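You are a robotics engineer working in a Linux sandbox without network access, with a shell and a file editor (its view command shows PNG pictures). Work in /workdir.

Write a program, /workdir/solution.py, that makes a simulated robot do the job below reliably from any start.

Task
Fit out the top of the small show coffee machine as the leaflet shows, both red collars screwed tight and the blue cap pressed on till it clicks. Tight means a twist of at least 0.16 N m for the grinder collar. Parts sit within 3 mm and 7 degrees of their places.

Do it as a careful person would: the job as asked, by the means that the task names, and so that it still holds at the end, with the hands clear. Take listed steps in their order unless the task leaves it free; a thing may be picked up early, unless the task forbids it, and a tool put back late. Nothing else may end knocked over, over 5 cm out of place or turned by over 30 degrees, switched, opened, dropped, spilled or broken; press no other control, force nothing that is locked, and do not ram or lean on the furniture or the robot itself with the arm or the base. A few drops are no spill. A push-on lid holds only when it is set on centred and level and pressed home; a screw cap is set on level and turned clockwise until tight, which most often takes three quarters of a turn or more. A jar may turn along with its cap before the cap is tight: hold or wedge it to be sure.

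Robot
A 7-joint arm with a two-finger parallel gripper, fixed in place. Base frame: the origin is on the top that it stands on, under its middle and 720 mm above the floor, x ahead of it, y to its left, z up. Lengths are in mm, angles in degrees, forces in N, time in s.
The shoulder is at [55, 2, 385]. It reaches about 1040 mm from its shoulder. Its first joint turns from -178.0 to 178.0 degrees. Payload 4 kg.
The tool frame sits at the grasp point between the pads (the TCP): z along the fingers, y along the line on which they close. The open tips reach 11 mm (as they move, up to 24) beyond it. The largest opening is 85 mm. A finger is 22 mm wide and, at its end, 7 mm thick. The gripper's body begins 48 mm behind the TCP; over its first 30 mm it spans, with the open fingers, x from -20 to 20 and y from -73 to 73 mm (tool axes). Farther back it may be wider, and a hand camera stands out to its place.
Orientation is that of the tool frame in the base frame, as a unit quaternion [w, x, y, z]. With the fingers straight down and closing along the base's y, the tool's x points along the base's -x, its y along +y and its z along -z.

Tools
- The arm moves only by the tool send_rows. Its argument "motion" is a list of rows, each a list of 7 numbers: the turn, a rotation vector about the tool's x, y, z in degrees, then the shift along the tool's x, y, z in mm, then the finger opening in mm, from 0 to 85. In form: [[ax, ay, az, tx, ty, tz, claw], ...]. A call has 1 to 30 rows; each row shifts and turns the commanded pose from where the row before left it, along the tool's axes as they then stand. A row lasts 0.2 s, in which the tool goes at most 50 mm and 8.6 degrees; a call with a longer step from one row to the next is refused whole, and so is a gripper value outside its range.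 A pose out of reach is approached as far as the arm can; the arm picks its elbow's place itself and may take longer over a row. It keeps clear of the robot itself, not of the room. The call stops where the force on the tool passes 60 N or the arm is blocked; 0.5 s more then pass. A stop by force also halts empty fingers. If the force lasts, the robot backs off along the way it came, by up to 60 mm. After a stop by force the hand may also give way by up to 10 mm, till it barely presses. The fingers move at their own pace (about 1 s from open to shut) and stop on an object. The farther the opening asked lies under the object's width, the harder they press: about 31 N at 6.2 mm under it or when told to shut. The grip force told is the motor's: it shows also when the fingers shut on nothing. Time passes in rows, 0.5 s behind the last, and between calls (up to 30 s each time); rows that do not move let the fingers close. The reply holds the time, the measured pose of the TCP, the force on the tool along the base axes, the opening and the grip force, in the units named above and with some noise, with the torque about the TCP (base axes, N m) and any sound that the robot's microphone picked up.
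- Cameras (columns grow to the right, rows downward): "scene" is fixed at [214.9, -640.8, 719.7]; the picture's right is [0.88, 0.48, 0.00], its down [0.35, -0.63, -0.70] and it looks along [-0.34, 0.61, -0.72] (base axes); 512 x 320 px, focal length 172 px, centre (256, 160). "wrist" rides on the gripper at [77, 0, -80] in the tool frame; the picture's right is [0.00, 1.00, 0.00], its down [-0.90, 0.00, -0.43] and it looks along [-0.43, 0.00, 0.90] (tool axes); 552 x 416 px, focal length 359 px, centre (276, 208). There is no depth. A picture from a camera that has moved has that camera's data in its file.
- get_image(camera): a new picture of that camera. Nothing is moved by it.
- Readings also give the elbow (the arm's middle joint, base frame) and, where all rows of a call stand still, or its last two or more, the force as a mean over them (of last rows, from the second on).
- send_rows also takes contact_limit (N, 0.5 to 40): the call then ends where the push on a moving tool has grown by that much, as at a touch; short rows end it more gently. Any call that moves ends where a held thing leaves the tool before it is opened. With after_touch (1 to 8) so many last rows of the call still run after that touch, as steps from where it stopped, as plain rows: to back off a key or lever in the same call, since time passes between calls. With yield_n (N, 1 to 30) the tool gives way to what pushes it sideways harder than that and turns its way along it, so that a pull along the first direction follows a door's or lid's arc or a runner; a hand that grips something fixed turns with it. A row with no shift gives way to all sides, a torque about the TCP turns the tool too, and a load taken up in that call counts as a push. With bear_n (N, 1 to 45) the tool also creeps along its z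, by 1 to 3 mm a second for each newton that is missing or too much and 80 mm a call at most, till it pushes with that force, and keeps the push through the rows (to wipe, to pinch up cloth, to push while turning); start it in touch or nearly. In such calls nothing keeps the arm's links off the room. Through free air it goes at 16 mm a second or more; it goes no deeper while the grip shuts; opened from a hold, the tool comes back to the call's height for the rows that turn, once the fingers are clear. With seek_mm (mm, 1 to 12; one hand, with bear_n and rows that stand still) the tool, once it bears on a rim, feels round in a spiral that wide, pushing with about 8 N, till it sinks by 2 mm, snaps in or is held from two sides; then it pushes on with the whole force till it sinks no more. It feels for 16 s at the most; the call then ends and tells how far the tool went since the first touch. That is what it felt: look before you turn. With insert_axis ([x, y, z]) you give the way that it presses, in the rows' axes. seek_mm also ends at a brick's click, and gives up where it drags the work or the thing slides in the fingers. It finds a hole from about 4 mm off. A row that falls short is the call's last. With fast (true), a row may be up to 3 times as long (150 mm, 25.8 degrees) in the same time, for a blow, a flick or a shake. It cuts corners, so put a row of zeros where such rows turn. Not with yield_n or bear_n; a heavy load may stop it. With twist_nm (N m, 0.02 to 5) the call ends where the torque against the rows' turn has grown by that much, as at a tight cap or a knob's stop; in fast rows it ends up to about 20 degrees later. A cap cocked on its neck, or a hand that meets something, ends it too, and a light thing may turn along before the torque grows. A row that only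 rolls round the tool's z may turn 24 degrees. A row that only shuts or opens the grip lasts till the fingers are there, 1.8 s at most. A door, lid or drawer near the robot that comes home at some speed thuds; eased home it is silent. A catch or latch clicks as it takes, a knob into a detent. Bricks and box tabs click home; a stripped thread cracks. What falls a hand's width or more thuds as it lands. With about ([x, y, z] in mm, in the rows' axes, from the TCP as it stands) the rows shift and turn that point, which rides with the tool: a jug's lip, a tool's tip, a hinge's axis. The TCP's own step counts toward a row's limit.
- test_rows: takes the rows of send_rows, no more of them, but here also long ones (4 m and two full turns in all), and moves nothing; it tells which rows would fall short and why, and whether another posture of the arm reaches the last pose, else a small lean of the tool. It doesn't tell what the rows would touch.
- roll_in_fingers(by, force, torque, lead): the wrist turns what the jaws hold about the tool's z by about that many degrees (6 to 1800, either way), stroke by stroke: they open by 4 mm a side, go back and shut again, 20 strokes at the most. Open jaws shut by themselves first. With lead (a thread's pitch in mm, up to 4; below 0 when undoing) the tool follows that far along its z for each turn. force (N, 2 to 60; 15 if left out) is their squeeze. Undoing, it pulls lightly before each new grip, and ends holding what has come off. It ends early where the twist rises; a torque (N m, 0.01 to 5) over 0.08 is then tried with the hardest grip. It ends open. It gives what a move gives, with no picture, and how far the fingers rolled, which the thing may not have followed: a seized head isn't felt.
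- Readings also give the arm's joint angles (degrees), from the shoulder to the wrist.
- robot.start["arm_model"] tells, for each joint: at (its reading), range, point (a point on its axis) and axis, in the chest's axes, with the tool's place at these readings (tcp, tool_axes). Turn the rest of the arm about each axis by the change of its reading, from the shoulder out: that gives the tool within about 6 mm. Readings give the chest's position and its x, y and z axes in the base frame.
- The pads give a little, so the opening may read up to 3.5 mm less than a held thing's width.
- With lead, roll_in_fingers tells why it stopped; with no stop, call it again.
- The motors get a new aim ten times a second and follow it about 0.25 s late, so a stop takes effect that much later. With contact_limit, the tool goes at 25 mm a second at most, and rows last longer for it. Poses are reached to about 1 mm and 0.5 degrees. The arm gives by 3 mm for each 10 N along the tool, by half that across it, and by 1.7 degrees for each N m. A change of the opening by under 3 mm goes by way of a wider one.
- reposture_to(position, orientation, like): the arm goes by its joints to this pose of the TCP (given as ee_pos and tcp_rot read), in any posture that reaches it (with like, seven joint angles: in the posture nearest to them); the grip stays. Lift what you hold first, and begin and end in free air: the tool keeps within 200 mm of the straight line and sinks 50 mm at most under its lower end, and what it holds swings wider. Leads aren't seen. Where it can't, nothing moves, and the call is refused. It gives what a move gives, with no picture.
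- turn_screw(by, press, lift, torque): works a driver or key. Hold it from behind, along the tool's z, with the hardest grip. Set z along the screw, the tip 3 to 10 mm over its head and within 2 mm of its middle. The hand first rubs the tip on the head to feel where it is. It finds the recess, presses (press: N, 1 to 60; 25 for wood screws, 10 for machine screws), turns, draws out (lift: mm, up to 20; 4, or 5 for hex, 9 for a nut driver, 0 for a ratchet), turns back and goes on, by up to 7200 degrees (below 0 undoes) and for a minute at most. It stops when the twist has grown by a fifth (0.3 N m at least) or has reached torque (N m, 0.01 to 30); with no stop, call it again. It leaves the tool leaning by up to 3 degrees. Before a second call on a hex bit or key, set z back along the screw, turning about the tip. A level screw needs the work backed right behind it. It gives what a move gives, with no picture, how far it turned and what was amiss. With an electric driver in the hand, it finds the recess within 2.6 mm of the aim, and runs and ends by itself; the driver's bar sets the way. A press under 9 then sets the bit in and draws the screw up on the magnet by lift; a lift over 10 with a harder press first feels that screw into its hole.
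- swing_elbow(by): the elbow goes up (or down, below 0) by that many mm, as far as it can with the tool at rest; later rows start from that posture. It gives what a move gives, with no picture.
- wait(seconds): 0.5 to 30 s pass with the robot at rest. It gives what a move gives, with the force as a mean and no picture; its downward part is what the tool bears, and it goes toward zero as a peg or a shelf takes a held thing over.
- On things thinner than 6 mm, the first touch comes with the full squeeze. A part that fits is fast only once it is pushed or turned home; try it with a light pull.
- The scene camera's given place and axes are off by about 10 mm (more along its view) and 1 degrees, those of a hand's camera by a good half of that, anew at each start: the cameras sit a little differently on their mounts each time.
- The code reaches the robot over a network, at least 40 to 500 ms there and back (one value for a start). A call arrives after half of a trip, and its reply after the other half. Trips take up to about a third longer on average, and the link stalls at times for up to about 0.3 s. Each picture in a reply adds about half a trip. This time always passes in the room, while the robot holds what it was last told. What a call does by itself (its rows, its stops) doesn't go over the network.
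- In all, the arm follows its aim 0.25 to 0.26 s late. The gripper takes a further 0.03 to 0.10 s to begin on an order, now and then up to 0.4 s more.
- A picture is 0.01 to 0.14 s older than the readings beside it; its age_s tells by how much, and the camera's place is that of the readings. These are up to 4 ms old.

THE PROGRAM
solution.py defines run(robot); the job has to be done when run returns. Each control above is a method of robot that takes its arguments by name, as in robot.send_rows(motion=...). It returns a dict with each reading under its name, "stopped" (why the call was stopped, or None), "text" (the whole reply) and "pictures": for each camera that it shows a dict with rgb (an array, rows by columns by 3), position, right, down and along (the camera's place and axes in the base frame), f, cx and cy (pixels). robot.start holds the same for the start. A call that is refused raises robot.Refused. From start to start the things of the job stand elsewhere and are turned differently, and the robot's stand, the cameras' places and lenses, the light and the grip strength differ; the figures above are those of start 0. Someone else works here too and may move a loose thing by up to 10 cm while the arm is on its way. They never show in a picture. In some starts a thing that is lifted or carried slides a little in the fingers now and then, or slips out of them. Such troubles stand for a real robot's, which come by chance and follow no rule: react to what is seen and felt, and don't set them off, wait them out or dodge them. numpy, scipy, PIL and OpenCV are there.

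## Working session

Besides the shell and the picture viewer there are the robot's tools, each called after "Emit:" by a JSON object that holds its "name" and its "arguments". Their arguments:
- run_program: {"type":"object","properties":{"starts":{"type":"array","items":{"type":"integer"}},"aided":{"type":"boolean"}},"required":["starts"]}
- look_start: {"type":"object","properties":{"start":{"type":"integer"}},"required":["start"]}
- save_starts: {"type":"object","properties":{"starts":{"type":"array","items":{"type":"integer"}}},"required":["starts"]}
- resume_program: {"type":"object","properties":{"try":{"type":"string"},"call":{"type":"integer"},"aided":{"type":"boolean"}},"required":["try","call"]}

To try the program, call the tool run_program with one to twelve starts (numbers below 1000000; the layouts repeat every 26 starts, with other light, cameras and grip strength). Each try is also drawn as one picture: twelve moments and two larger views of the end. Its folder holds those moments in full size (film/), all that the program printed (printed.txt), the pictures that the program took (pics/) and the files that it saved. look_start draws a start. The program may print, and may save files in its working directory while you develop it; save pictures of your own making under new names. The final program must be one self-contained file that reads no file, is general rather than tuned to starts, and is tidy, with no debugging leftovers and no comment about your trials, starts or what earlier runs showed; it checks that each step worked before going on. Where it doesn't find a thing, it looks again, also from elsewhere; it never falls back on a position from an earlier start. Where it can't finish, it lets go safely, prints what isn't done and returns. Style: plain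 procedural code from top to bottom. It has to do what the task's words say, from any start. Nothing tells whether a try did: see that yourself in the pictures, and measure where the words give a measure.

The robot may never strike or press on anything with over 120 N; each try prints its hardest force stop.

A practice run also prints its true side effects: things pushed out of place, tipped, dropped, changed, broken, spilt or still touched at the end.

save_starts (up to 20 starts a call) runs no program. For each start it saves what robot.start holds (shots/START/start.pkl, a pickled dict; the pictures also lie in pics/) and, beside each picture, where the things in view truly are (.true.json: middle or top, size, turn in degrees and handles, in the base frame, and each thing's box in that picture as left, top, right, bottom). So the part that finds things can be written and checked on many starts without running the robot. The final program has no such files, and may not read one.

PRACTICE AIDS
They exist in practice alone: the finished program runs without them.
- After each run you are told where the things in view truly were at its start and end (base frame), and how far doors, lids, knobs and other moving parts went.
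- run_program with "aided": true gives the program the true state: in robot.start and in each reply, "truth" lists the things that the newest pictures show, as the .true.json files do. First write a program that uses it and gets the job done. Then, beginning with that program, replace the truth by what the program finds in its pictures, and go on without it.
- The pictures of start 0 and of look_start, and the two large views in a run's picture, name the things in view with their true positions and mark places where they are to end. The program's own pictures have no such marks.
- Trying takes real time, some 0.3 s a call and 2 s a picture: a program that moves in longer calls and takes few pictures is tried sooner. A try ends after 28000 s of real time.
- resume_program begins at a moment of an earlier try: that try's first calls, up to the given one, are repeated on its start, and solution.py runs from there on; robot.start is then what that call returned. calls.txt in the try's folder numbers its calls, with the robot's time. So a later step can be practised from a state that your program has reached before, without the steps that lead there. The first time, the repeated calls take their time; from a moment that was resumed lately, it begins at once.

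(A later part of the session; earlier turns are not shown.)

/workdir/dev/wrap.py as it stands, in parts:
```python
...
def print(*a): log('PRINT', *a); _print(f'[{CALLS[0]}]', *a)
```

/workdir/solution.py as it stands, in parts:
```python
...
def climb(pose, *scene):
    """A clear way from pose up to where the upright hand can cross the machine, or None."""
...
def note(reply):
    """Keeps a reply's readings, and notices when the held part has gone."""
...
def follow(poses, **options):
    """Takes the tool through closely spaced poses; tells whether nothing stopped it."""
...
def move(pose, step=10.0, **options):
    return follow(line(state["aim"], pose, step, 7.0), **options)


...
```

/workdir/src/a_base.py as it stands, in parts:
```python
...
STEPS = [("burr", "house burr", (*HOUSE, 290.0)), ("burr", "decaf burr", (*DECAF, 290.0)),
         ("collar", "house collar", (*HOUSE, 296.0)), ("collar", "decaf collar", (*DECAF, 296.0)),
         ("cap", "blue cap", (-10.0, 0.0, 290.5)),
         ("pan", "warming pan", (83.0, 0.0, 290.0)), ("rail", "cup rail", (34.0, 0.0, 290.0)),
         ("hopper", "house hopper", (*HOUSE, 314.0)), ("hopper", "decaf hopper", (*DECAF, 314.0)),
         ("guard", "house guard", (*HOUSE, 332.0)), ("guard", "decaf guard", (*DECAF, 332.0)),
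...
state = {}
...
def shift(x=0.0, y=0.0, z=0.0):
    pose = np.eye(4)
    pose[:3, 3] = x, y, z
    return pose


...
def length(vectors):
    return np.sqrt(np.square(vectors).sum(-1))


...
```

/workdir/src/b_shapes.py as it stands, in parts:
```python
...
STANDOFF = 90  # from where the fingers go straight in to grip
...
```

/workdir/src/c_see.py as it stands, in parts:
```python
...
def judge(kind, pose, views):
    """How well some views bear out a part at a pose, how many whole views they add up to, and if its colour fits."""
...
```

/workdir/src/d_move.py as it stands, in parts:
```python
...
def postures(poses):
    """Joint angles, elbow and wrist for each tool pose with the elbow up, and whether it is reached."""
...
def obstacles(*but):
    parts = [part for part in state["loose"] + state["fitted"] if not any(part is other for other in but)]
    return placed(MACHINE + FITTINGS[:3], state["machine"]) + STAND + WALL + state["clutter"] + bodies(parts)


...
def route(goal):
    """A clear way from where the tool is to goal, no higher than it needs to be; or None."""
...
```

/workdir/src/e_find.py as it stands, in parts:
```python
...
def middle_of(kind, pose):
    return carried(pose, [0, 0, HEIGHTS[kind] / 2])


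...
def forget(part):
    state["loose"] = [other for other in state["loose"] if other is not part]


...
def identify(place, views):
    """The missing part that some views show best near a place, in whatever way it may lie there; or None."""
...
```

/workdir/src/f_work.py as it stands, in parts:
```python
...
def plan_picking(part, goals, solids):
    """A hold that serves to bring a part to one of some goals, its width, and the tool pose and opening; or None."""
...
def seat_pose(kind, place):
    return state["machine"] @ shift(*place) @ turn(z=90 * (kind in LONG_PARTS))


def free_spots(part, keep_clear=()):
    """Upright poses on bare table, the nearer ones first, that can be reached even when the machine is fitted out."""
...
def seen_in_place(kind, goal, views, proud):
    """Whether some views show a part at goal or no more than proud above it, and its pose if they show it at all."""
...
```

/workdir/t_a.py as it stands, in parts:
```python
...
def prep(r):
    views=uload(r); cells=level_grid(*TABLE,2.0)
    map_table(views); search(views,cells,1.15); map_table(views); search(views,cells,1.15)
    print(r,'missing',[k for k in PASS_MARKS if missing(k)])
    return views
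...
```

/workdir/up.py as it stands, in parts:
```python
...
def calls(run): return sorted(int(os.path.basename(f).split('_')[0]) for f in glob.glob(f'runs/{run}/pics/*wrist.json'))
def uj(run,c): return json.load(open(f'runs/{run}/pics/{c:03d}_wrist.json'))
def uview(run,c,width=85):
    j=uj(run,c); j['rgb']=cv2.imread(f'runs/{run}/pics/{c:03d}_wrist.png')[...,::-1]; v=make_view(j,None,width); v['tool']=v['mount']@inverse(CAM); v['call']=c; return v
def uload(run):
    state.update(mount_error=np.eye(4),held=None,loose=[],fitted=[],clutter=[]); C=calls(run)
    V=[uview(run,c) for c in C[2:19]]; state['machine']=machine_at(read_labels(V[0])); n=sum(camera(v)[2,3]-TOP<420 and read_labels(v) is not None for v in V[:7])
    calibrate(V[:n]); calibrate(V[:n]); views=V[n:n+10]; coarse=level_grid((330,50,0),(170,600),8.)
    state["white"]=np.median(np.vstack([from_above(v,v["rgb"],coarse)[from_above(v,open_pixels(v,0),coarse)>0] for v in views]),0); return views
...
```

View /workdir/pics/a.png

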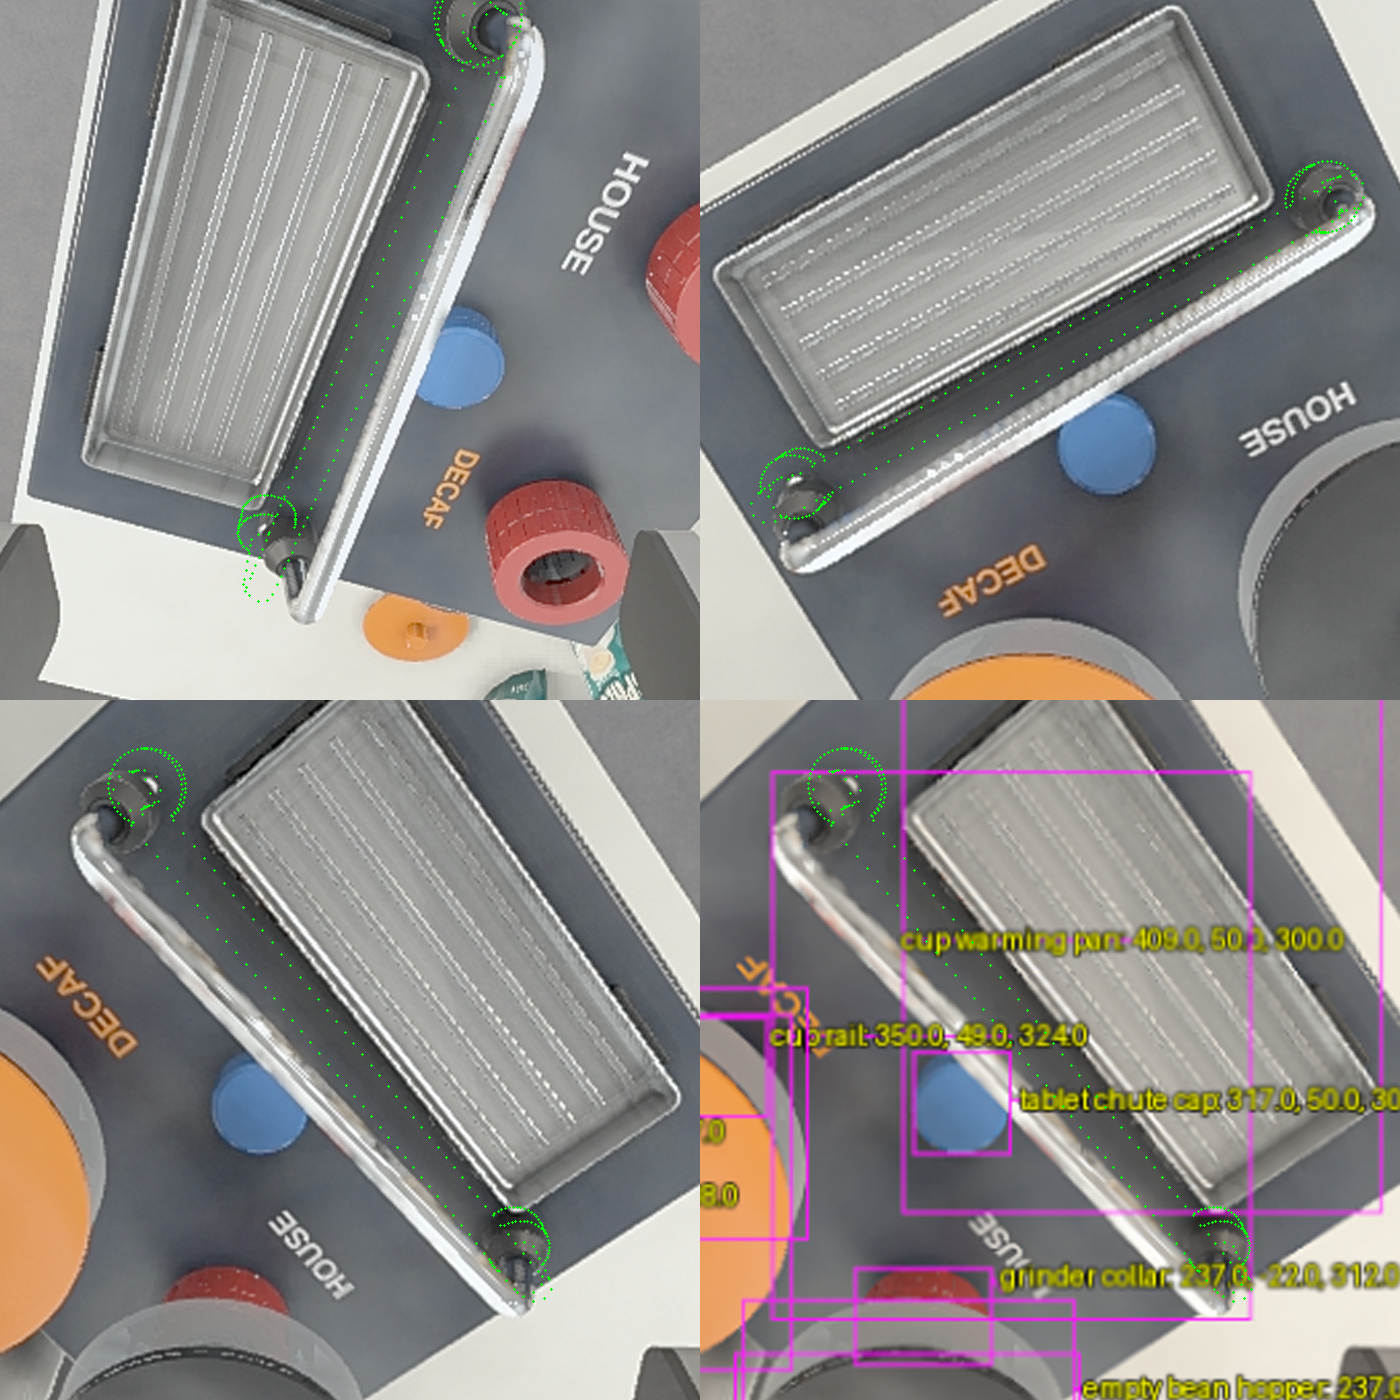

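```bash
cd /workdir && export OMP_NUM_THREADS=1 OPENBLAS_NUM_THREADS=1; cat > t_r2.py <<'EOF'
from up import *
out=[]
for d in sorted(glob.glob('runs/04[14567]_start*')):
    r=d.split('/')[1]
    if 'All parts' not in open(d+'/printed.txt').read(): continue
    try: uload(r)
    except Exception as e: print(r,'calib fail'); continue
    g=seat_pose('rail',STEPS[6][2]); m=middle_of('rail',g); C=calls(r); cs=[]
    for c in C[20:]:
        j=uj(r,c); e=m-j['position']; a=np.array(j['along'])
        if length(e-a*(e@a))<12 and 190<length(e)<370: cs.append(c)
    out.append((r,cs,C[-2:],{k:state[k] for k in('mount_error','machine','white')}))
    res=[]
    for vs in [[c] for c in cs]+[C[-2:]]:
        V=[uview(r,c) for c in vs]; ok,p=seen_in_place('rail',g,V,0); res.append('%s %d %.2f'%(vs,ok,judge('rail',p,V)[0] if p is not None else 0))
    gp=seat_pose('pan',STEPS[5][2]); ok,p=seen_in_place('pan',gp,V,0)
    print(r,res,'pan %d %.2f'%(ok,judge('pan',p,V)[0] if p is not None else 0),flush=True)
pickle.dump(out,open('rail_cases.pkl','wb'))
EOF
time python3 t_r2.py
```

```text
041_start1013 ['[334] 0 0.68', '[344] 1 0.66', '[885, 888] 1 0.63'] pan 1 0.72
041_start1014 ['[310] 1 0.70', '[493, 496] 1 0.65'] pan 1 0.72
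041_start1015 ['[288] 1 0.60', '[516, 519] 1 0.60'] pan 1 0.78
041_start1016 ['[305] 0 0.60', '[314] 1 0.66', '[483, 486] 1 0.63'] pan 1 0.74
041_start1017 ['[364] 1 0.71', '[589, 593] 1 0.57'] pan 1 0.76
041_start1018 ['[326] 0 0.50', '[336] 1 0.70', '[512, 516] 1 0.66'] pan 1 0.81
041_start1019 ['[293] 1 0.58', '[513, 516] 1 0.59'] pan 1 0.79
041_start1020 ['[364] 1 0.70', '[574, 578] 1 0.59'] pan 1 0.73
041_start1021 ['[313] 0 0.61', '[322] 1 0.70', '[483, 487] 1 0.62'] pan 1 0.73
041_start1022 ['[398] 0 0.61', '[408] 1 0.65', '[574, 577] 1 0.62'] pan 1 0.77
041_start1023 ['[308] 1 0.70', '[468, 471] 1 0.67'] pan 1 0.71
041_start1024 ['[413] 1 0.68', '[579, 582] 1 0.63'] pan 1 0.79
044_start1025 ['[317] 1 0.52', '[327] 1 0.67', '[498, 501] 1 0.60'] pan 1 0.74
044_start1026 ['[293] 0 0.64', '[302] 1 0.68', '[467, 470] 1 0.62'] pan 1 0.78
044_start1027 ['[384] 1 0.68', '[638, 641] 1 0.63'] pan 1 0.73
044_start1028 ['[350] 1 0.70', '[512, 516] 1 0.67'] pan 1 0.78
044_start1029 ['[328] 0 0.53', '[337] 1 0.68', '[573, 576] 1 0.65'] pan 1 0.71
044_start1030 ['[393] 1 0.68', '[554, 557] 1 0.62'] pan 1 0.73
044_start1031 ['[325] 0 0.60', '[335] 1 0.64', '[496, 499] 1 0.61'] pan 1 0.74
044_start1032 ['[297] 1 0.62', '[474, 477] 1 0.65'] pan 1 0.82
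044_start1033 ['[309] 1 0.67', '[483, 486] 1 0.60'] pan 1 0.77
044_start1034 ['[382] 1 0.42', '[552, 555] 1 0.41'] pan 1 0.43
044_start1035 ['[345] 1 0.62', '[514, 517] 1 0.58'] pan 1 0.72
044_start1036 ['[303] 0 0.55', '[312] 1 0.69', '[508, 511] 1 0.67'] pan 1 0.70
045_start1037 ['[319] 1 0.66', '[480, 483] 1 0.62'] pan 1 0.72
045_start1039 ['[328] 0 0.53', '[344] 1 0.65', '[580, 583] 1 0.57'] pan 1 0.74
045_start1040 ['[316] 1 0.65', '[482, 485] 1 0.64'] pan 1 0.69
045_start1041 ['[303] 1 0.59', '[496, 500] 1 0.63'] pan 1 0.81
045_start1042 ['[341] 1 0.68', '[506, 509] 1 0.64'] pan 1 0.72
045_start1043 ['[353] 1 0.72', '[573, 576] 1 0.66'] pan 1 0.76
045_start1044 ['[317] 1 0.66', '[490, 493] 1 0.61'] pan 1 0.79
045_start1045 ['[305] 1 0.58', '[493, 496] 1 0.57'] pan 1 0.79
045_start1046 ['[322] 0 0.60', '[331] 1 0.70', '[503, 506] 1 0.62'] pan 1 0.73
045_start1047 ['[313] 0 0.48', '[322] 1 0.64', '[484, 487] 1 0.66'] pan 1 0.69
045_start1048 ['[342] 0 0.62', '[351] 1 0.72', '[547, 550] 1 0.63'] pan 1 0.73
046_start1049 ['[311] 1 0.66', '[473, 476] 1 0.66'] pan 1 0.72
046_start1051 ['[343] 1 0.33', '[353] 1 0.65', '[522, 525] 1 0.57'] pan 1 0.76
046_start1052 ['[288] 0 0.67', '[297] 1 0.68', '[463, 466] 1 0.66'] pan 1 0.82
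046_start1053 ['[425] 0 0.60', '[435] 1 0.67', '[693, 696] 1 0.61'] pan 1 0.74
046_start1054 ['[349] 0 0.00', '[529, 533] 0 0.53'] pan 0 0.56
046_start1055 ['[330] 1 0.66', '[505, 508] 1 0.61'] pan 1 0.76
046_start1056 ['[319] 1 0.68', '[482, 485] 1 0.66'] pan 1 0.72
046_start1057 ['[300] 1 0.45', '[309] 1 0.49', '[512, 515] 1 0.37'] pan 0 0.56
046_start1058 ['[317] 0 0.50', '[325] 1 0.60', '[501, 504] 1 0.63'] pan 1 0.78
046_start1064 ['[843] 1 0.68', '[1039, 1042] 1 0.64'] pan 1 0.77
046_start1090 ['[334] 0 0.63', '[344] 1 0.64', '[508, 511] 1 0.64'] pan 1 0.81
047_start1059 ['[344] 1 0.68', '[515, 518] 1 0.66'] pan 1 0.73
047_start1060 ['[443] 1 0.66', '[646, 650] 1 0.63'] pan 1 0.72
047_start1061 ['[310] 0 0.49', '[320] 1 0.68', '[496, 499] 1 0.64'] pan 1 0.70
047_start1062 ['[306] 0 0.61', '[315] 1 0.66', '[486, 489] 1 0.67'] pan 1 0.71
047_start1063 ['[342] 1 0.36', '[506, 509] 1 0.29'] pan 1 0.71
047_start1065 ['[354] 1 0.67', '[518, 521] 1 0.59'] pan 1 0.74
047_start1066 ['[404] 1 0.63', '[574, 577] 1 0.59'] pan 1 0.81
047_start1067 ['[285] 0 0.58', '[448, 451] 1 0.60'] pan 1 0.81
047_start1069 ['[365] 1 0.66', '[556, 559] 1 0.62'] pan 1 0.76
047_start1070 ['[295] 0 0.62', '[304] 1 0.67', '[515, 518] 1 0.63'] pan 1 0.80
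047_start1076 ['[402] 0 0.70', '[411] 1 0.68', '[603, 606] 1 0.59'] pan 1 0.79
real	2m35.758s
user	2m24.220s
sys	0m6.344s
```

View /workdir/runs/047_start1068/film.png

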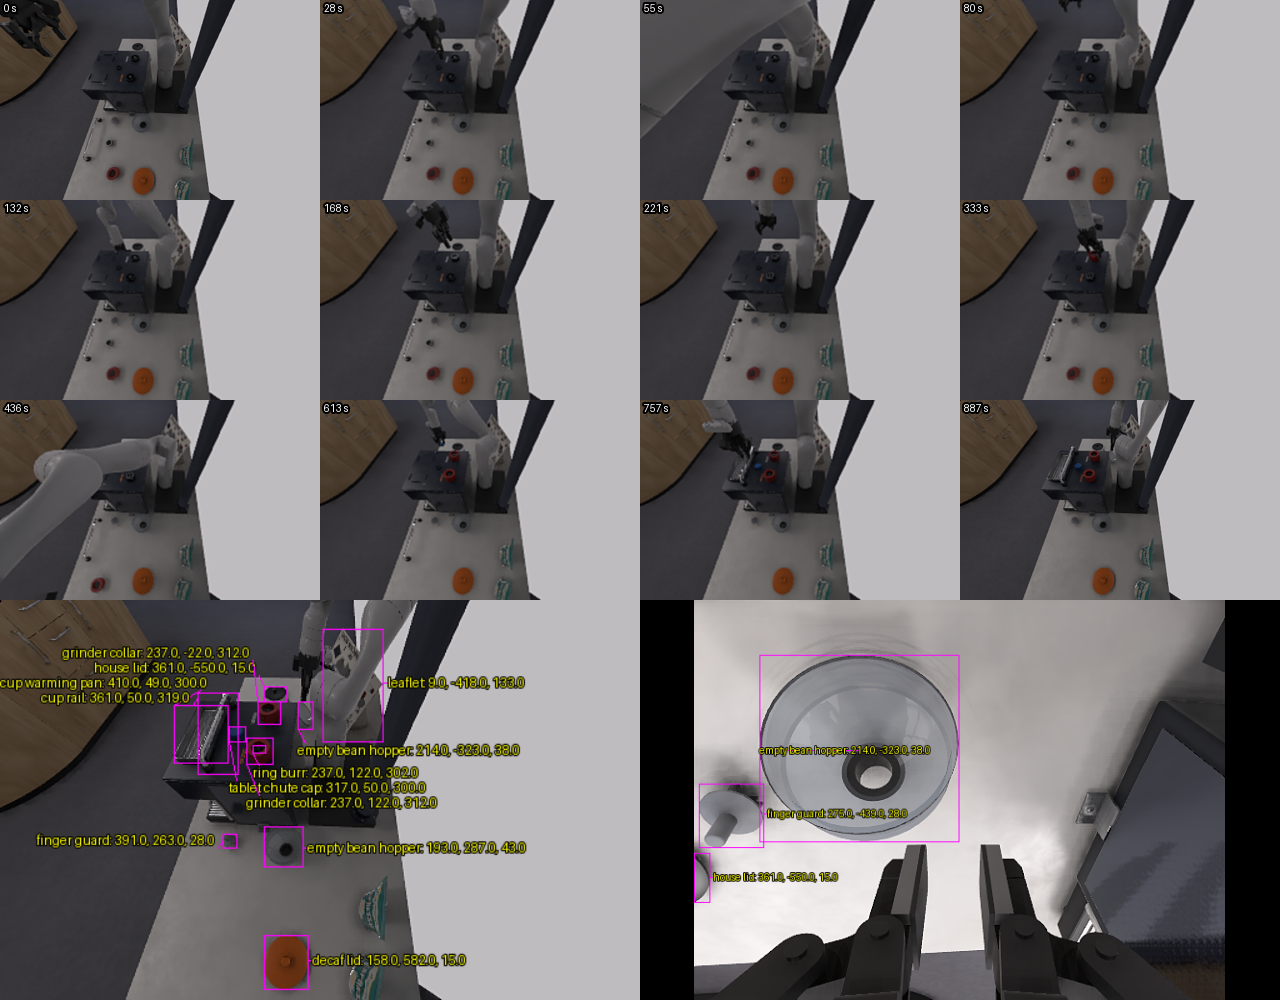

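```bash
cd /workdir && export OMP_NUM_THREADS=1 OPENBLAS_NUM_THREADS=1; tail -52 runs/047_start1068/calls.txt | tr '\n' ';'; cat > t_w.py <<'EOF'
from t_a import *
r='047_start1068'; prep(r); C=calls(r); print(C[-16:])
for c in C[-14:]:
    v=uview(r,c); j,e,w,ok=postures([v['tool']]); print(c,v['tool'][:3,3],v['tool'][:3,2],j[0].round(),e[0].round())
goals=[seat_pose(k,p) for k,n,p in STEPS]
state['fitted']=[dict(kind=STEPS[i][0],pose=goals[i]) for i in range(7)]
state['loose']=[p for p in state['loose'] if p['kind'] in('hopper','guard','black lid','orange lid')]
forget(min((p for p in state['loose'] if p['kind']=='hopper'),key=lambda p:p['pose'][1,3]))
p=identify(np.array([214,-323,0.]),[uview(r,c) for c in C[-7:-4]]); print(p)
state['loose'].append(p)
pl=plan_picking(p,[goals[7]],obstacles(p)) ; print(pl and pl[2])
if not pl: pl=plan_picking(p,free_spots(p),obstacles(p)); print('aside',pl[2])
for t in(pl[2]@shift(z=-STANDOFF),pl[2]):
    j,e,w,ok=postures([t]); print(t[:3,3],j[0].round(),e[0].round(),w[0].round())
state.update(tool=uview(r,C[-1])['tool'],claw=pl[3],reply={'width':85})
for t in route(pl[2]@shift(z=-STANDOFF)):
    j,e,w,ok=postures([t]); print(t[:3,3].round(),j[0].round(),e[0].round(),w[0].round())
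EOF
python3 t_w.py; grep -n "wall" -r runs/*/printed.txt | head; grep -rn "195" dev/*.py notes* 2>/dev/null | head
```

```text
307 781.9 s send_rows;308 782.1 s get_image;309 783.4 s send_rows;310 785.4 s send_rows;311 786.9 s send_rows;312 789.7 s send_rows;313 792.0 s send_rows;314 794.5 s send_rows;315 796.8 s reposture_to;316 799.3 s send_rows;317 799.5 s get_image;318 802.6 s send_rows;319 805.2 s send_rows;320 805.4 s get_image;321 810.1 s send_rows;322 812.4 s send_rows;323 814.8 s send_rows;324 817.0 s reposture_to;325 817.2 s get_image;326 820.1 s send_rows;327 822.6 s send_rows;328 824.6 s reposture_to;329 827.1 s send_rows;330 827.2 s get_image;331 834.0 s send_rows;332 834.2 s get_image;333 837.7 s send_rows;334 840.2 s send_rows;335 842.6 s send_rows;336 842.8 s get_image;337 845.9 s send_rows;338 846.1 s get_image;339 847.3 s send_rows;340 849.8 s send_rows;341 851.3 s send_rows;342 854.2 s send_rows;343 855.9 s send_rows;344 857.3 s send_rows;345 858.7 s send_rows;346 860.9 s send_rows;347 862.5 s send_rows;348 865.0 s send_rows;349 866.6 s send_rows;350 868.2 s send_rows;351 869.5 s send_rows;352 871.2 s send_rows;353 872.6 s send_rows;354 879.9 s send_rows;355 881.1 s send_rows;356 882.6 s send_rows;357 884.5 s send_rows;358 886.8 s send_rows;047_start1068 missing []
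[316, 320, 322, 325, 331, 341, 344, 347, 349, 359, 362, 367, 372, 374, 379, 381]
322 [498.25 380.34  97.02] [-0. -0. -1.] [43. 56.  0. 77. -0. 47. 49.] [326. 227. 620.]
325 [496.62 382.94  62.22] [ 0. -0. -1.] [44. 59.  0. 77. -0. 44. 48.] [334. 238. 599.]
331 [361.32  50.43 414.65] [-0.   -0.01 -1.  ] [ 14.   0.   0. 105.  -0.  75.  76.] [ 66. -17. 806.]
341 [379.85  -5.13 487.45] [-0.03  0.08 -1.  ] [ -1.   2.  -0.  90.  -5.  90. -69.] [ 76. -18. 805.]
344 [ 239.5  -267.02  338.01] [ 0.09 -0.42 -0.9 ] [-35.  -7.  -0. 133.  28.  38. -63.] [  8.  15. 803.]
347 [ 197.3  -325.64  180.71] [ 0. -0. -1.] [-63.  27.  -0. 122.  -0.  31.   4.] [ 130. -178.  760.]
349 [ 195.89 -326.98  128.31] [-0.01 -0.   -1.  ] [-63.  35.  -0. 124.  -0.  21.   3.] [ 152. -222.  731.]
359 [ 206.03 -295.83  374.7 ] [-0.12 -0.41 -0.91] [-37.  -4.  -0. 122.  28.  55. -85.] [ 26.   3. 805.]
362 [ 283.6  -371.75  361.97] [ 0.08 -0.05 -1.  ] [-57.  16.  -0.  96.  -0.  63.  29.] [ 108. -109.  789.]
367 [ 153.4  -290.39  215.03] [-0.32 -0.29 -0.9 ] [ -41.   20.   -0.  135.   45.   37. -135.] [ 156. -109.  780.]
372 [ 157.43 -335.11  214.85] [ 0.07 -0.06 -1.  ] [-72.  20.  -0. 125.  -0.  31.  34.] [  87. -143.  780.]
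374 [ 133.02 -332.24  334.28] [ 0.06 -0.25 -0.97] [-72.  -0.  -0. 124.  -0.  42.  -5.] [ 42.  -2. 806.]
379 [ 123.16 -264.79  175.67] [ 0.33  0.01 -0.94] [ -93.   25.   -0.  138.  -47.   27. -107.] [  33. -174.  768.]
381 [ 139.85 -266.1   123.54] [ 0.33  0.02 -0.94] [-89.  35.  -0. 140. -73.  20. -83.] [  45. -243.  729.]
NoneTraceback (most recent call last):
  File "/workdir/t_w.py", line 11, in <module>
    pl=plan_picking(p,[goals[7]],obstacles(p)) ; print(pl and pl[2])
  File "<string>", line 1214, in plan_picking
TypeError: 'NoneType' object is not subscriptable
```

```bash
cd /workdir && cat dev/wrap.py; ls dev; cat > dev/p68.py <<'EOF'
np.set_printoptions(precision=1,suppress=True,linewidth=200)
def pr(tag):
    j,e,w,ok=postures([state['tool']]); r=state['reply']
    print(tag,state['tool'][:3,3],'J',np.array(r['joint angles']).round(),'model',j[0].round(),'elbow',np.array(r['elbow']).round(),e[0].round(),r['stopped'],round(r['time_s'],1))
def run(robot):
    state.update(robot=robot, claw=24, sounds="", mount_error=np.eye(4), held=None, loose=[], fitted=[], clutter=[],machine=shift(327,50))
    note(robot.start); pr('start'); t=state['tool']
    for z in (30,55,62,90,60,30,0):
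        move(t@shift(z=z)); pr(z)
    path=climb(state['tool'],obstacles(),24,None)
    for p in path[:2]:
        follow([p]); pr('climb')
    r=note(robot.swing_elbow(by=200)); pr('swing'); print(r['text'])
    for p in path[2:8]:
        follow([p]); pr('climb')
    r=note(robot.swing_elbow(by=200)); pr('swing')
    r=note(robot.swing_elbow(by=200)); pr('swing');print(r['text'])
EOF
cat src/*.py dev/p68.py > solution.py
```

```text
# ================= development logging
import pickle, time, traceback, inspect
np.set_printoptions(precision=1, suppress=True, linewidth=220)
LOG = []; VIEWS = []; CALLS = [0]; CPU0 = time.process_time()
def log(*a): LOG.append(f"[{CALLS[0]} {state['reply']['time_s']:.0f}s] " + ' '.join(str(x) for x in a))
class Proxy:
    def __init__(s, r): s.r = r; s.start = r.start; s.Refused = r.Refused
    def __getattr__(s, n):
        def f(**k):
            try: r = getattr(s.r, n)(**k)
            except s.Refused as e:
                log('REFUSED', n, str(e)[:150]); raise
            CALLS[0] += 1
            if n != 'get_image':
                o = {a: b for a, b in k.items() if a not in ('motion', 'position', 'orientation', 'like', 'insert_axis')}
                who = '/'.join(fr.function for fr in inspect.stack(0)[1:9][::-1] if fr.function not in ('g', 'send', 'follow', '<genexpr>', 'run', '<module>', '<listcomp>'))[-45:]
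                LOG.append(f"   .{CALLS[0]} {r['time_s']:.0f}s {who} {n[:4]}{len(k.get('motion', []))} {o or ''} p{np.array(r['ee_pos'])} F{np.array(r['ft_force'])} tz{r['wrist_torque'][2]} w{r['width']} q{np.array(r['joint angles']).round().astype(int)} {r.get('heard') or ''} {r['stopped'] or ''}")
                if r['stopped'] and 'contact_limit' not in k and n != 'roll_in_fingers' or 'leant' in r['text']: (print if 'leant' in r['text'] else log)('!!', [l for l in r['text'].split('\n') if 'leant' in l or 'stopped' in l])
            else: state['truth'] = r.get('truth')
            return r
        return f
def near_truth(p, far=70):
    T = [t for t in state.get('truth') or [] if length(np.array(t['centre']) - p) < far]
    return [(t['name'], t['centre'], t.get('tilt'), t.get('yaw')) for t in sorted(T, key=lambda t: length(np.array(t['centre']) - p))[:2]]
def wrap(name, after):
    f = globals()[name]
    def g(*a, **k):
        r = f(*a, **k); after(r, *a, **k); return r
    globals()[name] = g
def _view(v):
    VIEWS.append(dict(call=CALLS[0], who=[fr.function for fr in inspect.stack(0)[2:9] if fr.function != 'g'], mount=v['mount'], lens=v['lens'], tool=v['tool'], width=v['width'], truth=state.get('truth'),
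                      held=state['held'] and dict(state['held']), fitted=list(state['fitted']), png=cv2.imencode('.png', v['rgb'].astype('uint8'))[1]))
wrap('take_view', _view)
wrap('find_machine', lambda r: log('machine', state['machine'][:3, 3], rotation_between(np.eye(4), state['machine']).round(2).tolist()))
wrap('survey', lambda r: log('survey', [(p['kind'], *p['pose'][:2, 3].round().astype(int).tolist(), round(float(p['mark']), 2)) for p in state['loose']], 'missing', [k for k in PASS_MARKS if missing(k)], 'clutter', [(*c['frame'][:2, 3].astype(int).tolist(), int(c['outer'])) for c in state['clutter'] if c['frame'][0, 3] > 150]))
wrap('examine', lambda r, place, *a: log('EXAMINE', place, r and [(p['kind'], middle_of(p['kind'], p['pose']), int(np.degrees(np.arccos(np.clip(p['pose'][2, 2], -1, 1)))), round(float(p['mark']), 2)) for p in state['loose'][-1:]], near_truth(place + [0, 0, 20])))
wrap('still_there', lambda r, part, *a: log('place', r, round(float(part.get('mark', 0)), 2), part['kind'], middle_of(part['kind'], part['pose']), near_truth(middle_of(part['kind'], part['pose']))[:1]))
wrap('plan_picking', lambda r, part, *a: log('plan', part['kind'], r and (r[2][:3, 2].round(2).tolist(), 'lean', int(np.degrees(np.arccos(np.clip(-r[0][2, 2], -1, 1)))), r[3], np.ravel(clearances([r[2]], obstacles(part), r[3])))))
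_run = run
def run(robot):
    try: _run(Proxy(robot))
    except Exception: print(traceback.format_exc()[-900:])
    finally:
        log('cpu', time.process_time() - CPU0)
        open('log.txt', 'w').write('\n'.join(LOG) + '\n')
        pickle.dump(dict(views=VIEWS, state={k: v for k, v in state.items() if k not in ('robot', 'reply', 'views')}), open('views.pkl', 'wb'))
_print = print
def print(*a): log('PRINT', *a); _print(f'[{CALLS[0]}]', *a)
e1.py
m1.py
m2.py
m3.py
m4.py
mlib.py
old_base.py
r.py
w1.py
wrap.py
x1.py
x2.py
x3.py
x4.py
x5.py
x6.py
x7.py
x8.py
x9.py
xlib.py
```

Emit:
{"name": "resume_program", "arguments": {"try": "047_start1068", "call": 336}}

```text
start 1068: the program ran to its end; ended at 863 s after 18 calls; force stops 0; side effects: none; picture: runs/048_start1068/film.png
truly, at the start (base frame, mm): cup rail middle [497.0, 382.0, 29.0], turned 92.0 degrees; house lid middle [361.0, -550.0, 15.0], turned 14.0 degrees; ring burr middle [390.0, 406.0, 12.0], turned 4.0 degrees; empty bean hopper middle [193.0, 287.0, 43.0], turned -127.0 degrees; finger guard middle [391.0, 263.0, 28.0], turned 167.0 degrees; decaf lid middle [158.0, 582.0, 15.0], turned -115.0 degrees; grinder collar middle [324.0, 559.0, 16.0], turned 17.0 degrees
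truly, at the end (base frame, mm): cup warming pan middle [410.0, 49.0, 300.0], turned -90.0 degrees; cup rail middle [361.0, 50.0, 319.0], turned 90.0 degrees; empty bean hopper middle [129.0, -313.0, 38.0], turned -70.0 degrees; finger guard middle [275.0, -439.0, 28.0], turned 177.0 degrees; house lid middle [361.0, -550.0, 15.0], turned 14.0 degrees; ring burr middle [237.0, 122.0, 302.0], turned -7.0 degrees; empty bean hopper middle [193.0, 287.0, 43.0], turned -127.0 degrees; finger guard middle [391.0, 263.0, 28.0], turned 167.0 degrees; decaf lid middle [158.0, 582.0, 15.0], turned -115.0 degrees; tablet chute cap middle [317.0, 50.0, 300.0], turned 83.0 degrees; grinder collar middle [237.0, -22.0, 312.0], turned 107.0 degrees; grinder collar middle [237.0, 122.0, 312.0], turned -2.0 degrees; leaflet middle [9.0, -418.0, 133.0], turned 109.0 degrees
 -116.] elbow [  53. -157.  776.] [  32. -155.  776.] None 854.6
swing [ 105.9 -264.5  184.9] J [ -90.   22.   11.  137.  -41.   31. -107.] model [ -93.   22.   -0.  137.  -37.   27. -116.] elbow [  53. -157.  776.] [  33. -155.  776.] None 855.6
time_s: 855.6
ee_pos: [105.9, -264.5, 184.9]
tcp_rot: [0.118, 0.526, 0.838, 0.078]
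ft_force: [0.0, -1.0, -0.2]
wrist_torque: [0.0, 0.02, 0.01]
width: 24.1
grip_force: 0.2
joint angles: [-90.2, 21.8, 11.0, 137.4, -40.9, 31.4, -106.6]
elbow: [52.9, -157.1, 776.2]
out of reach, approached as far as the arm can: row 1
chest position: [-0.1, 0.1, 384.7]
chest axes: [[1.0, 0.0, 0.0], [0.0, 1.0, 0.0], [0.0, 0.0, 1.0]]
climb [  91.3 -264.3  196.9] J [ -86.   19.   15.  136.  -34.   33. -113.] model [ -93.   19.   -0.  136.  -28.   29. -126.] elbow [  63. -138.  779.] [  34. -136.  783.] None 856.5
climb [  75.9 -265.8  206.8] J [ -83.   17.   19.  136.  -28.   34. -119.] model [ -93.   17.   -0.  135.  -20.   30. -134.] elbow [  70. -123.  787.] [  36. -119.  788.] None 857.4
climb [  59.4 -266.   219.4] J [ -80.   14.   22.  134.  -22.   36. -124.] model [ -93.   14.   -0.  134.  -13.   33. -140.] elbow [  74. -107.  791.] [  36. -101.  793.] None 858.3
climb [  42.5 -267.7  233.6] J [ -77.   12.   26.  133.  -14.   38. -131.] model [ -93.   12.   -0.  132.   -0.   37. -153.] elbow [ 76. -91. 795.] [ 38. -85. 797.] None 859.3
climb [  26.2 -266.   247.9] J [ -75.   10.   28.  132.   -9.   40. -136.] model [ -93.    9.   -0.  131.   -0.   40. -151.] elbow [ 73. -72. 800.] [ 38. -67. 800.] None 860.2
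climb [  23.4 -265.5  262.2] J [ -74.    8.   28.  130.   -6.   43. -138.] model [ -93.    7.   -0.  130.   -0.   43. -151.] elbow [ 70. -58. 800.] [ 39. -53. 802.] None 861.1
swing [  23.5 -265.6  262.1] J [ -74.    8.   28.  130.   -6.   43. -138.] model [ -93.    7.   -0.  130.   -0.   43. -151.] elbow [ 70. -58. 800.] [ 39. -54. 802.] None 862.0
swing [  23.5 -265.6  262.1] J [ -74.    8.   28.  130.   -6.   43. -138.] model [ -93.    7.   -0.  130.   -0.   43. -151.] elbow [ 70. -58. 800.] [ 39. -54. 802.] None 863.0
time_s: 863.0
ee_pos: [23.5, -265.6, 262.1]
tcp_rot: [0.004, 0.528, 0.849, 0.004]
ft_force: [0.1, -0.2, -0.3]
wrist_torque: [-0.03, 0.0, 0.03]
width: 24.1
grip_force: 0.0
joint angles: [-73.5, 7.6, 28.3, 130.4, -6.1, 43.3, -137.8]
elbow: [69.7, -57.7, 799.9]
out of reach, approached as far as the arm can: row 1
chest position: [-0.1, 0.1, 384.7]
chest axes: [[1.0, 0.0, 0.0], [0.0, 1.0, 0.0], [0.0, 0.0, 1.0]]
```

```bash
cd /workdir; head -11 runs/048_start1068/printed.txt; grep -h "leant\|blocked\|body" runs/0[234]*/log.txt | cut -c1-260 | head -30; export OMP_NUM_THREADS=1 OPENBLAS_NUM_THREADS=1; sed -i 's/\[214,-323,0.\]/[129,-313,0.]/; s/C\[-7:-4\]/C[-5:-3]/; s/^for c in C\[-14:\]/for c in C[-2:]/' t_w.py; python3 t_w.py
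```

```text
start [ 123.  -264.5  175.6] J [ -93.   24.    7.  138.  -47.   30. -101.] model [ -93.   25.   -0.  138.  -47.   27. -107.] elbow [  44. -173.  766.] [  33. -174.  768.] None 842.8
30 [ 133.  -264.5  147.7] J [-95.  30.   1. 139. -57.  24. -93.] model [-91.  30.  -0. 139. -60.  22. -95.] elbow [  36. -213.  749.] [  39. -211.  749.] None 844.7
55 [ 141.3 -264.2  123.1] J [-100.   36.   -7.  140.  -66.   16.  -85.] model [-89.  35.  -0. 140. -76.  20. -80.] elbow [  12. -238.  727.] [  46. -243.  729.] None 846.0
62 [ 143.9 -265.3  116.9] J [-102.   37.  -10.  140.  -70.   14.  -82.] model [-89.  37.  -0. 140. -82.  19. -75.] elbow [   3. -245.  723.] [  48. -251.  723.] None 847.0
90 [ 153.3 -262.4   90.6] J [-119.   50.  -37.  140.  -76.   -8.  -75.] model [ -87.   42.   -0.  141. -101.   20.  -55.] elbow [-102. -277.  660.] [  58. -284.  696.] None 848.2
60 [ 141.4 -264.2  120.3] J [-102.   36.  -10.  140.  -69.   14.  -82.] model [-89.  36.  -0. 141. -80.  19. -76.] elbow [   2. -239.  723.] [  47. -246.  727.] None 849.8
30 [ 133.3 -264.8  146.2] J [-97.  30.  -0. 140. -58.  22. -92.] model [-91.  30.  -0. 140. -62.  22. -93.] elbow [  32. -208.  748.] [  39. -212.  748.] None 851.0
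0 [ 122.2 -263.7  174.6] J [ -93.   25.    7.  138.  -47.   30. -101.] model [ -93.   25.   -0.  138.  -47.   27. -107.] elbow [  43. -177.  767.] [  32. -175.  767.] None 852.5
climb [ 122.3 -263.7  174.3] J [ -93.   25.    7.  138.  -47.   30. -101.] model [ -93.   25.   -0.  138.  -47.   27. -107.] elbow [  43. -177.  767.] [  32. -175.  767.] None 853.7
climb [ 105.9 -264.7  185.1] J [ -90.   22.   11.  137.  -41.   32. -106.] model [ -94.   22.   -0.  137.  -38.   28. -116.] elbow [  53. -157.  776.] [  32. -155.  776.] None 854.6
swing [ 105.9 -264.5  184.9] J [ -90.   22.   11.  137.  -41.   31. -107.] model [ -93.   22.   -0.  137.  -37.   27. -116.] elbow [  53. -157.  776.] [  33. -155.  776.] None 855.6
   .476 1154s put_on/find/survey/look_at/travel send8  p[ 254.9 -109.3  335.2] F[-0.9  0.7  0. ] tz-0.01 w85.4 q[-37  -8 -13 128   5  58 -39]  stopped in row 8: the arm was blocked (arm near the robot's body); the commanded pose is now the measured one
[476 1152s] !! ["stopped in row 8: the arm was blocked (arm near the robot's body); the commanded pose is now the measured one"]
[476 1154s] PRINT house guard: the arm was stopped on its way (stopped in row 8: the arm was blocked (arm near the robot's body); the commanded pose is now the measured one)
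   .477 1157s _run_module_as_main/_run_code/move send5 {'contact_limit': 10} p[ 255.2 -107.4  357.4] F[-0.2  0.7  1. ] tz-0.02 w85.4 q[-32 -10  -9 125   5  63 -39]  stopped in row 4: the arm was blocked (arm near the robot's body); the commanded pose is now th
   .378 1028s fit/put_on/pick/sight/look_at/travel send5  p[ 84.4 471.1 273.5] F[ 0.8 -0.1 -0.5] tz0.01 w85.4 q[ 82  21  -5 110   1  34  17]  stopped in row 2: the arm was blocked (arm near the robot's body); the commanded pose is now the measured one
[378 1027s] !! ["stopped in row 2: the arm was blocked (arm near the robot's body); the commanded pose is now the measured one"]
[378 1028s] PRINT decaf hopper: the arm was stopped on its way (stopped in row 2: the arm was blocked (arm near the robot's body); the commanded pose is now the measured one)
   .379 1030s persist/back_off/move send5 {'contact_limit': 10} p[ 83.4 466.8 295. ] F[0.  0.4 0.7] tz0.02 w85.4 q[ 82  19  -5 108   1  38  17]  stopped in row 4: the arm was blocked (arm near the robot's body); the commanded pose is now the measured one
[498 1332s] PRINT !! ['the forearm leant on something, up to 28 N']
   .284 758s fit/put_on/seat/bring_over/go_to/travel send9  p[ 253.9 -117.4  456.6] F[-0.8 -0.2 -1.2] tz-0.02 w2.2 q[-30 -12   1 107   0  84   6]  stopped in row 8: the arm was blocked (arm near the robot's body); the commanded pose is now the measured one
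[284 755s] !! ["stopped in row 8: the arm was blocked (arm near the robot's body); the commanded pose is now the measured one"]
[284 758s] PRINT house hopper: the arm was stopped on its way (stopped in row 8: the arm was blocked (arm near the robot's body); the commanded pose is now the measured one)
   .585 1509s fit/put_on/seat/bring_over/go_to/travel send9  p[292.4 -88.8 478.7] F[ 0.2  0.2 -0.9] tz0.04 w21.7 q[-41  -9 -16 101  -3  88  12]  stopped in row 5: the arm was blocked (arm near the robot's body); the commanded pose is now the measured one
[585 1507s] !! ["stopped in row 5: the arm was blocked (arm near the robot's body); the commanded pose is now the measured one"]
[585 1509s] PRINT house lid: the arm was stopped on its way (stopped in row 5: the arm was blocked (arm near the robot's body); the commanded pose is now the measured one)
   .650 1641s fit/put_on/seat/bring_over/go_to/travel send9  p[279.9 -67.9 482.7] F[ 0.8 -0.1 -0.6] tz-0.01 w22.3 q[-32 -12 -11 102  -2  89  11]  stopped in row 6: the arm was blocked (arm near the robot's body); the commanded pose is now the measured one
[650 1638s] !! ["stopped in row 6: the arm was blocked (arm near the robot's body); the commanded pose is now the measured one"]
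[650 1641s] PRINT house lid: the arm was stopped on its way (stopped in row 6: the arm was blocked (arm near the robot's body); the commanded pose is now the measured one)
047_start1068 missing []
[316, 320, 322, 325, 331, 341, 344, 347, 349, 359, 362, 367, 372, 374, 379, 381]
379 [ 123.16 -264.79  175.67] [ 0.33  0.01 -0.94] [ -93.   25.   -0.  138.  -47.   27. -107.] [  33. -174.  768.]
381 [ 139.85 -266.1   123.54] [ 0.33  0.02 -0.94] [-89.  35.  -0. 140. -73.  20. -83.] [  45. -243.  729.]
{'kind': 'hopper', 'pose': array([[  -0.77,    0.37,   -0.52,  150.89],
       [  -0.64,   -0.48,    0.61, -338.87],
       [  -0.03,    0.8 ,    0.6 ,   12.53],
       [   0.  ,    0.  ,    0.  ,    1.  ]]), 'mark': np.float64(1.2149056631159336), 'looks': np.float64(2.0)}
[[  -0.41    0.85    0.32  152.31]
 [   0.9     0.43    0.01 -264.82]
 [  -0.13    0.3    -0.95   90.62]
 [   0.      0.      0.      1.  ]]
[ 123.09 -265.84  175.74] [ -93.   25.   -0.  138.  -46.   27. -109.] [  34. -174.  768.] [  23. -269.  468.]
[ 152.31 -264.82   90.62] [-86.  42.  -0. 141. -99.  19. -58.] [  59. -283.  697.] [  52. -268.  383.]
[ 134. -266.  141.] [-91.  32.  -0. 139. -62.  22. -93.] [  40. -220.  744.] [  33. -271.  433.]
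[ 129. -266.  158.] [ -92.   28.   -0.  138.  -53.   24. -102.] [  36. -197.  757.] [  28. -270.  451.]
[ 123. -266.  176.] [ -93.   25.   -0.  138.  -46.   27. -109.] [  34. -174.  768.] [  23. -269.  468.]
```

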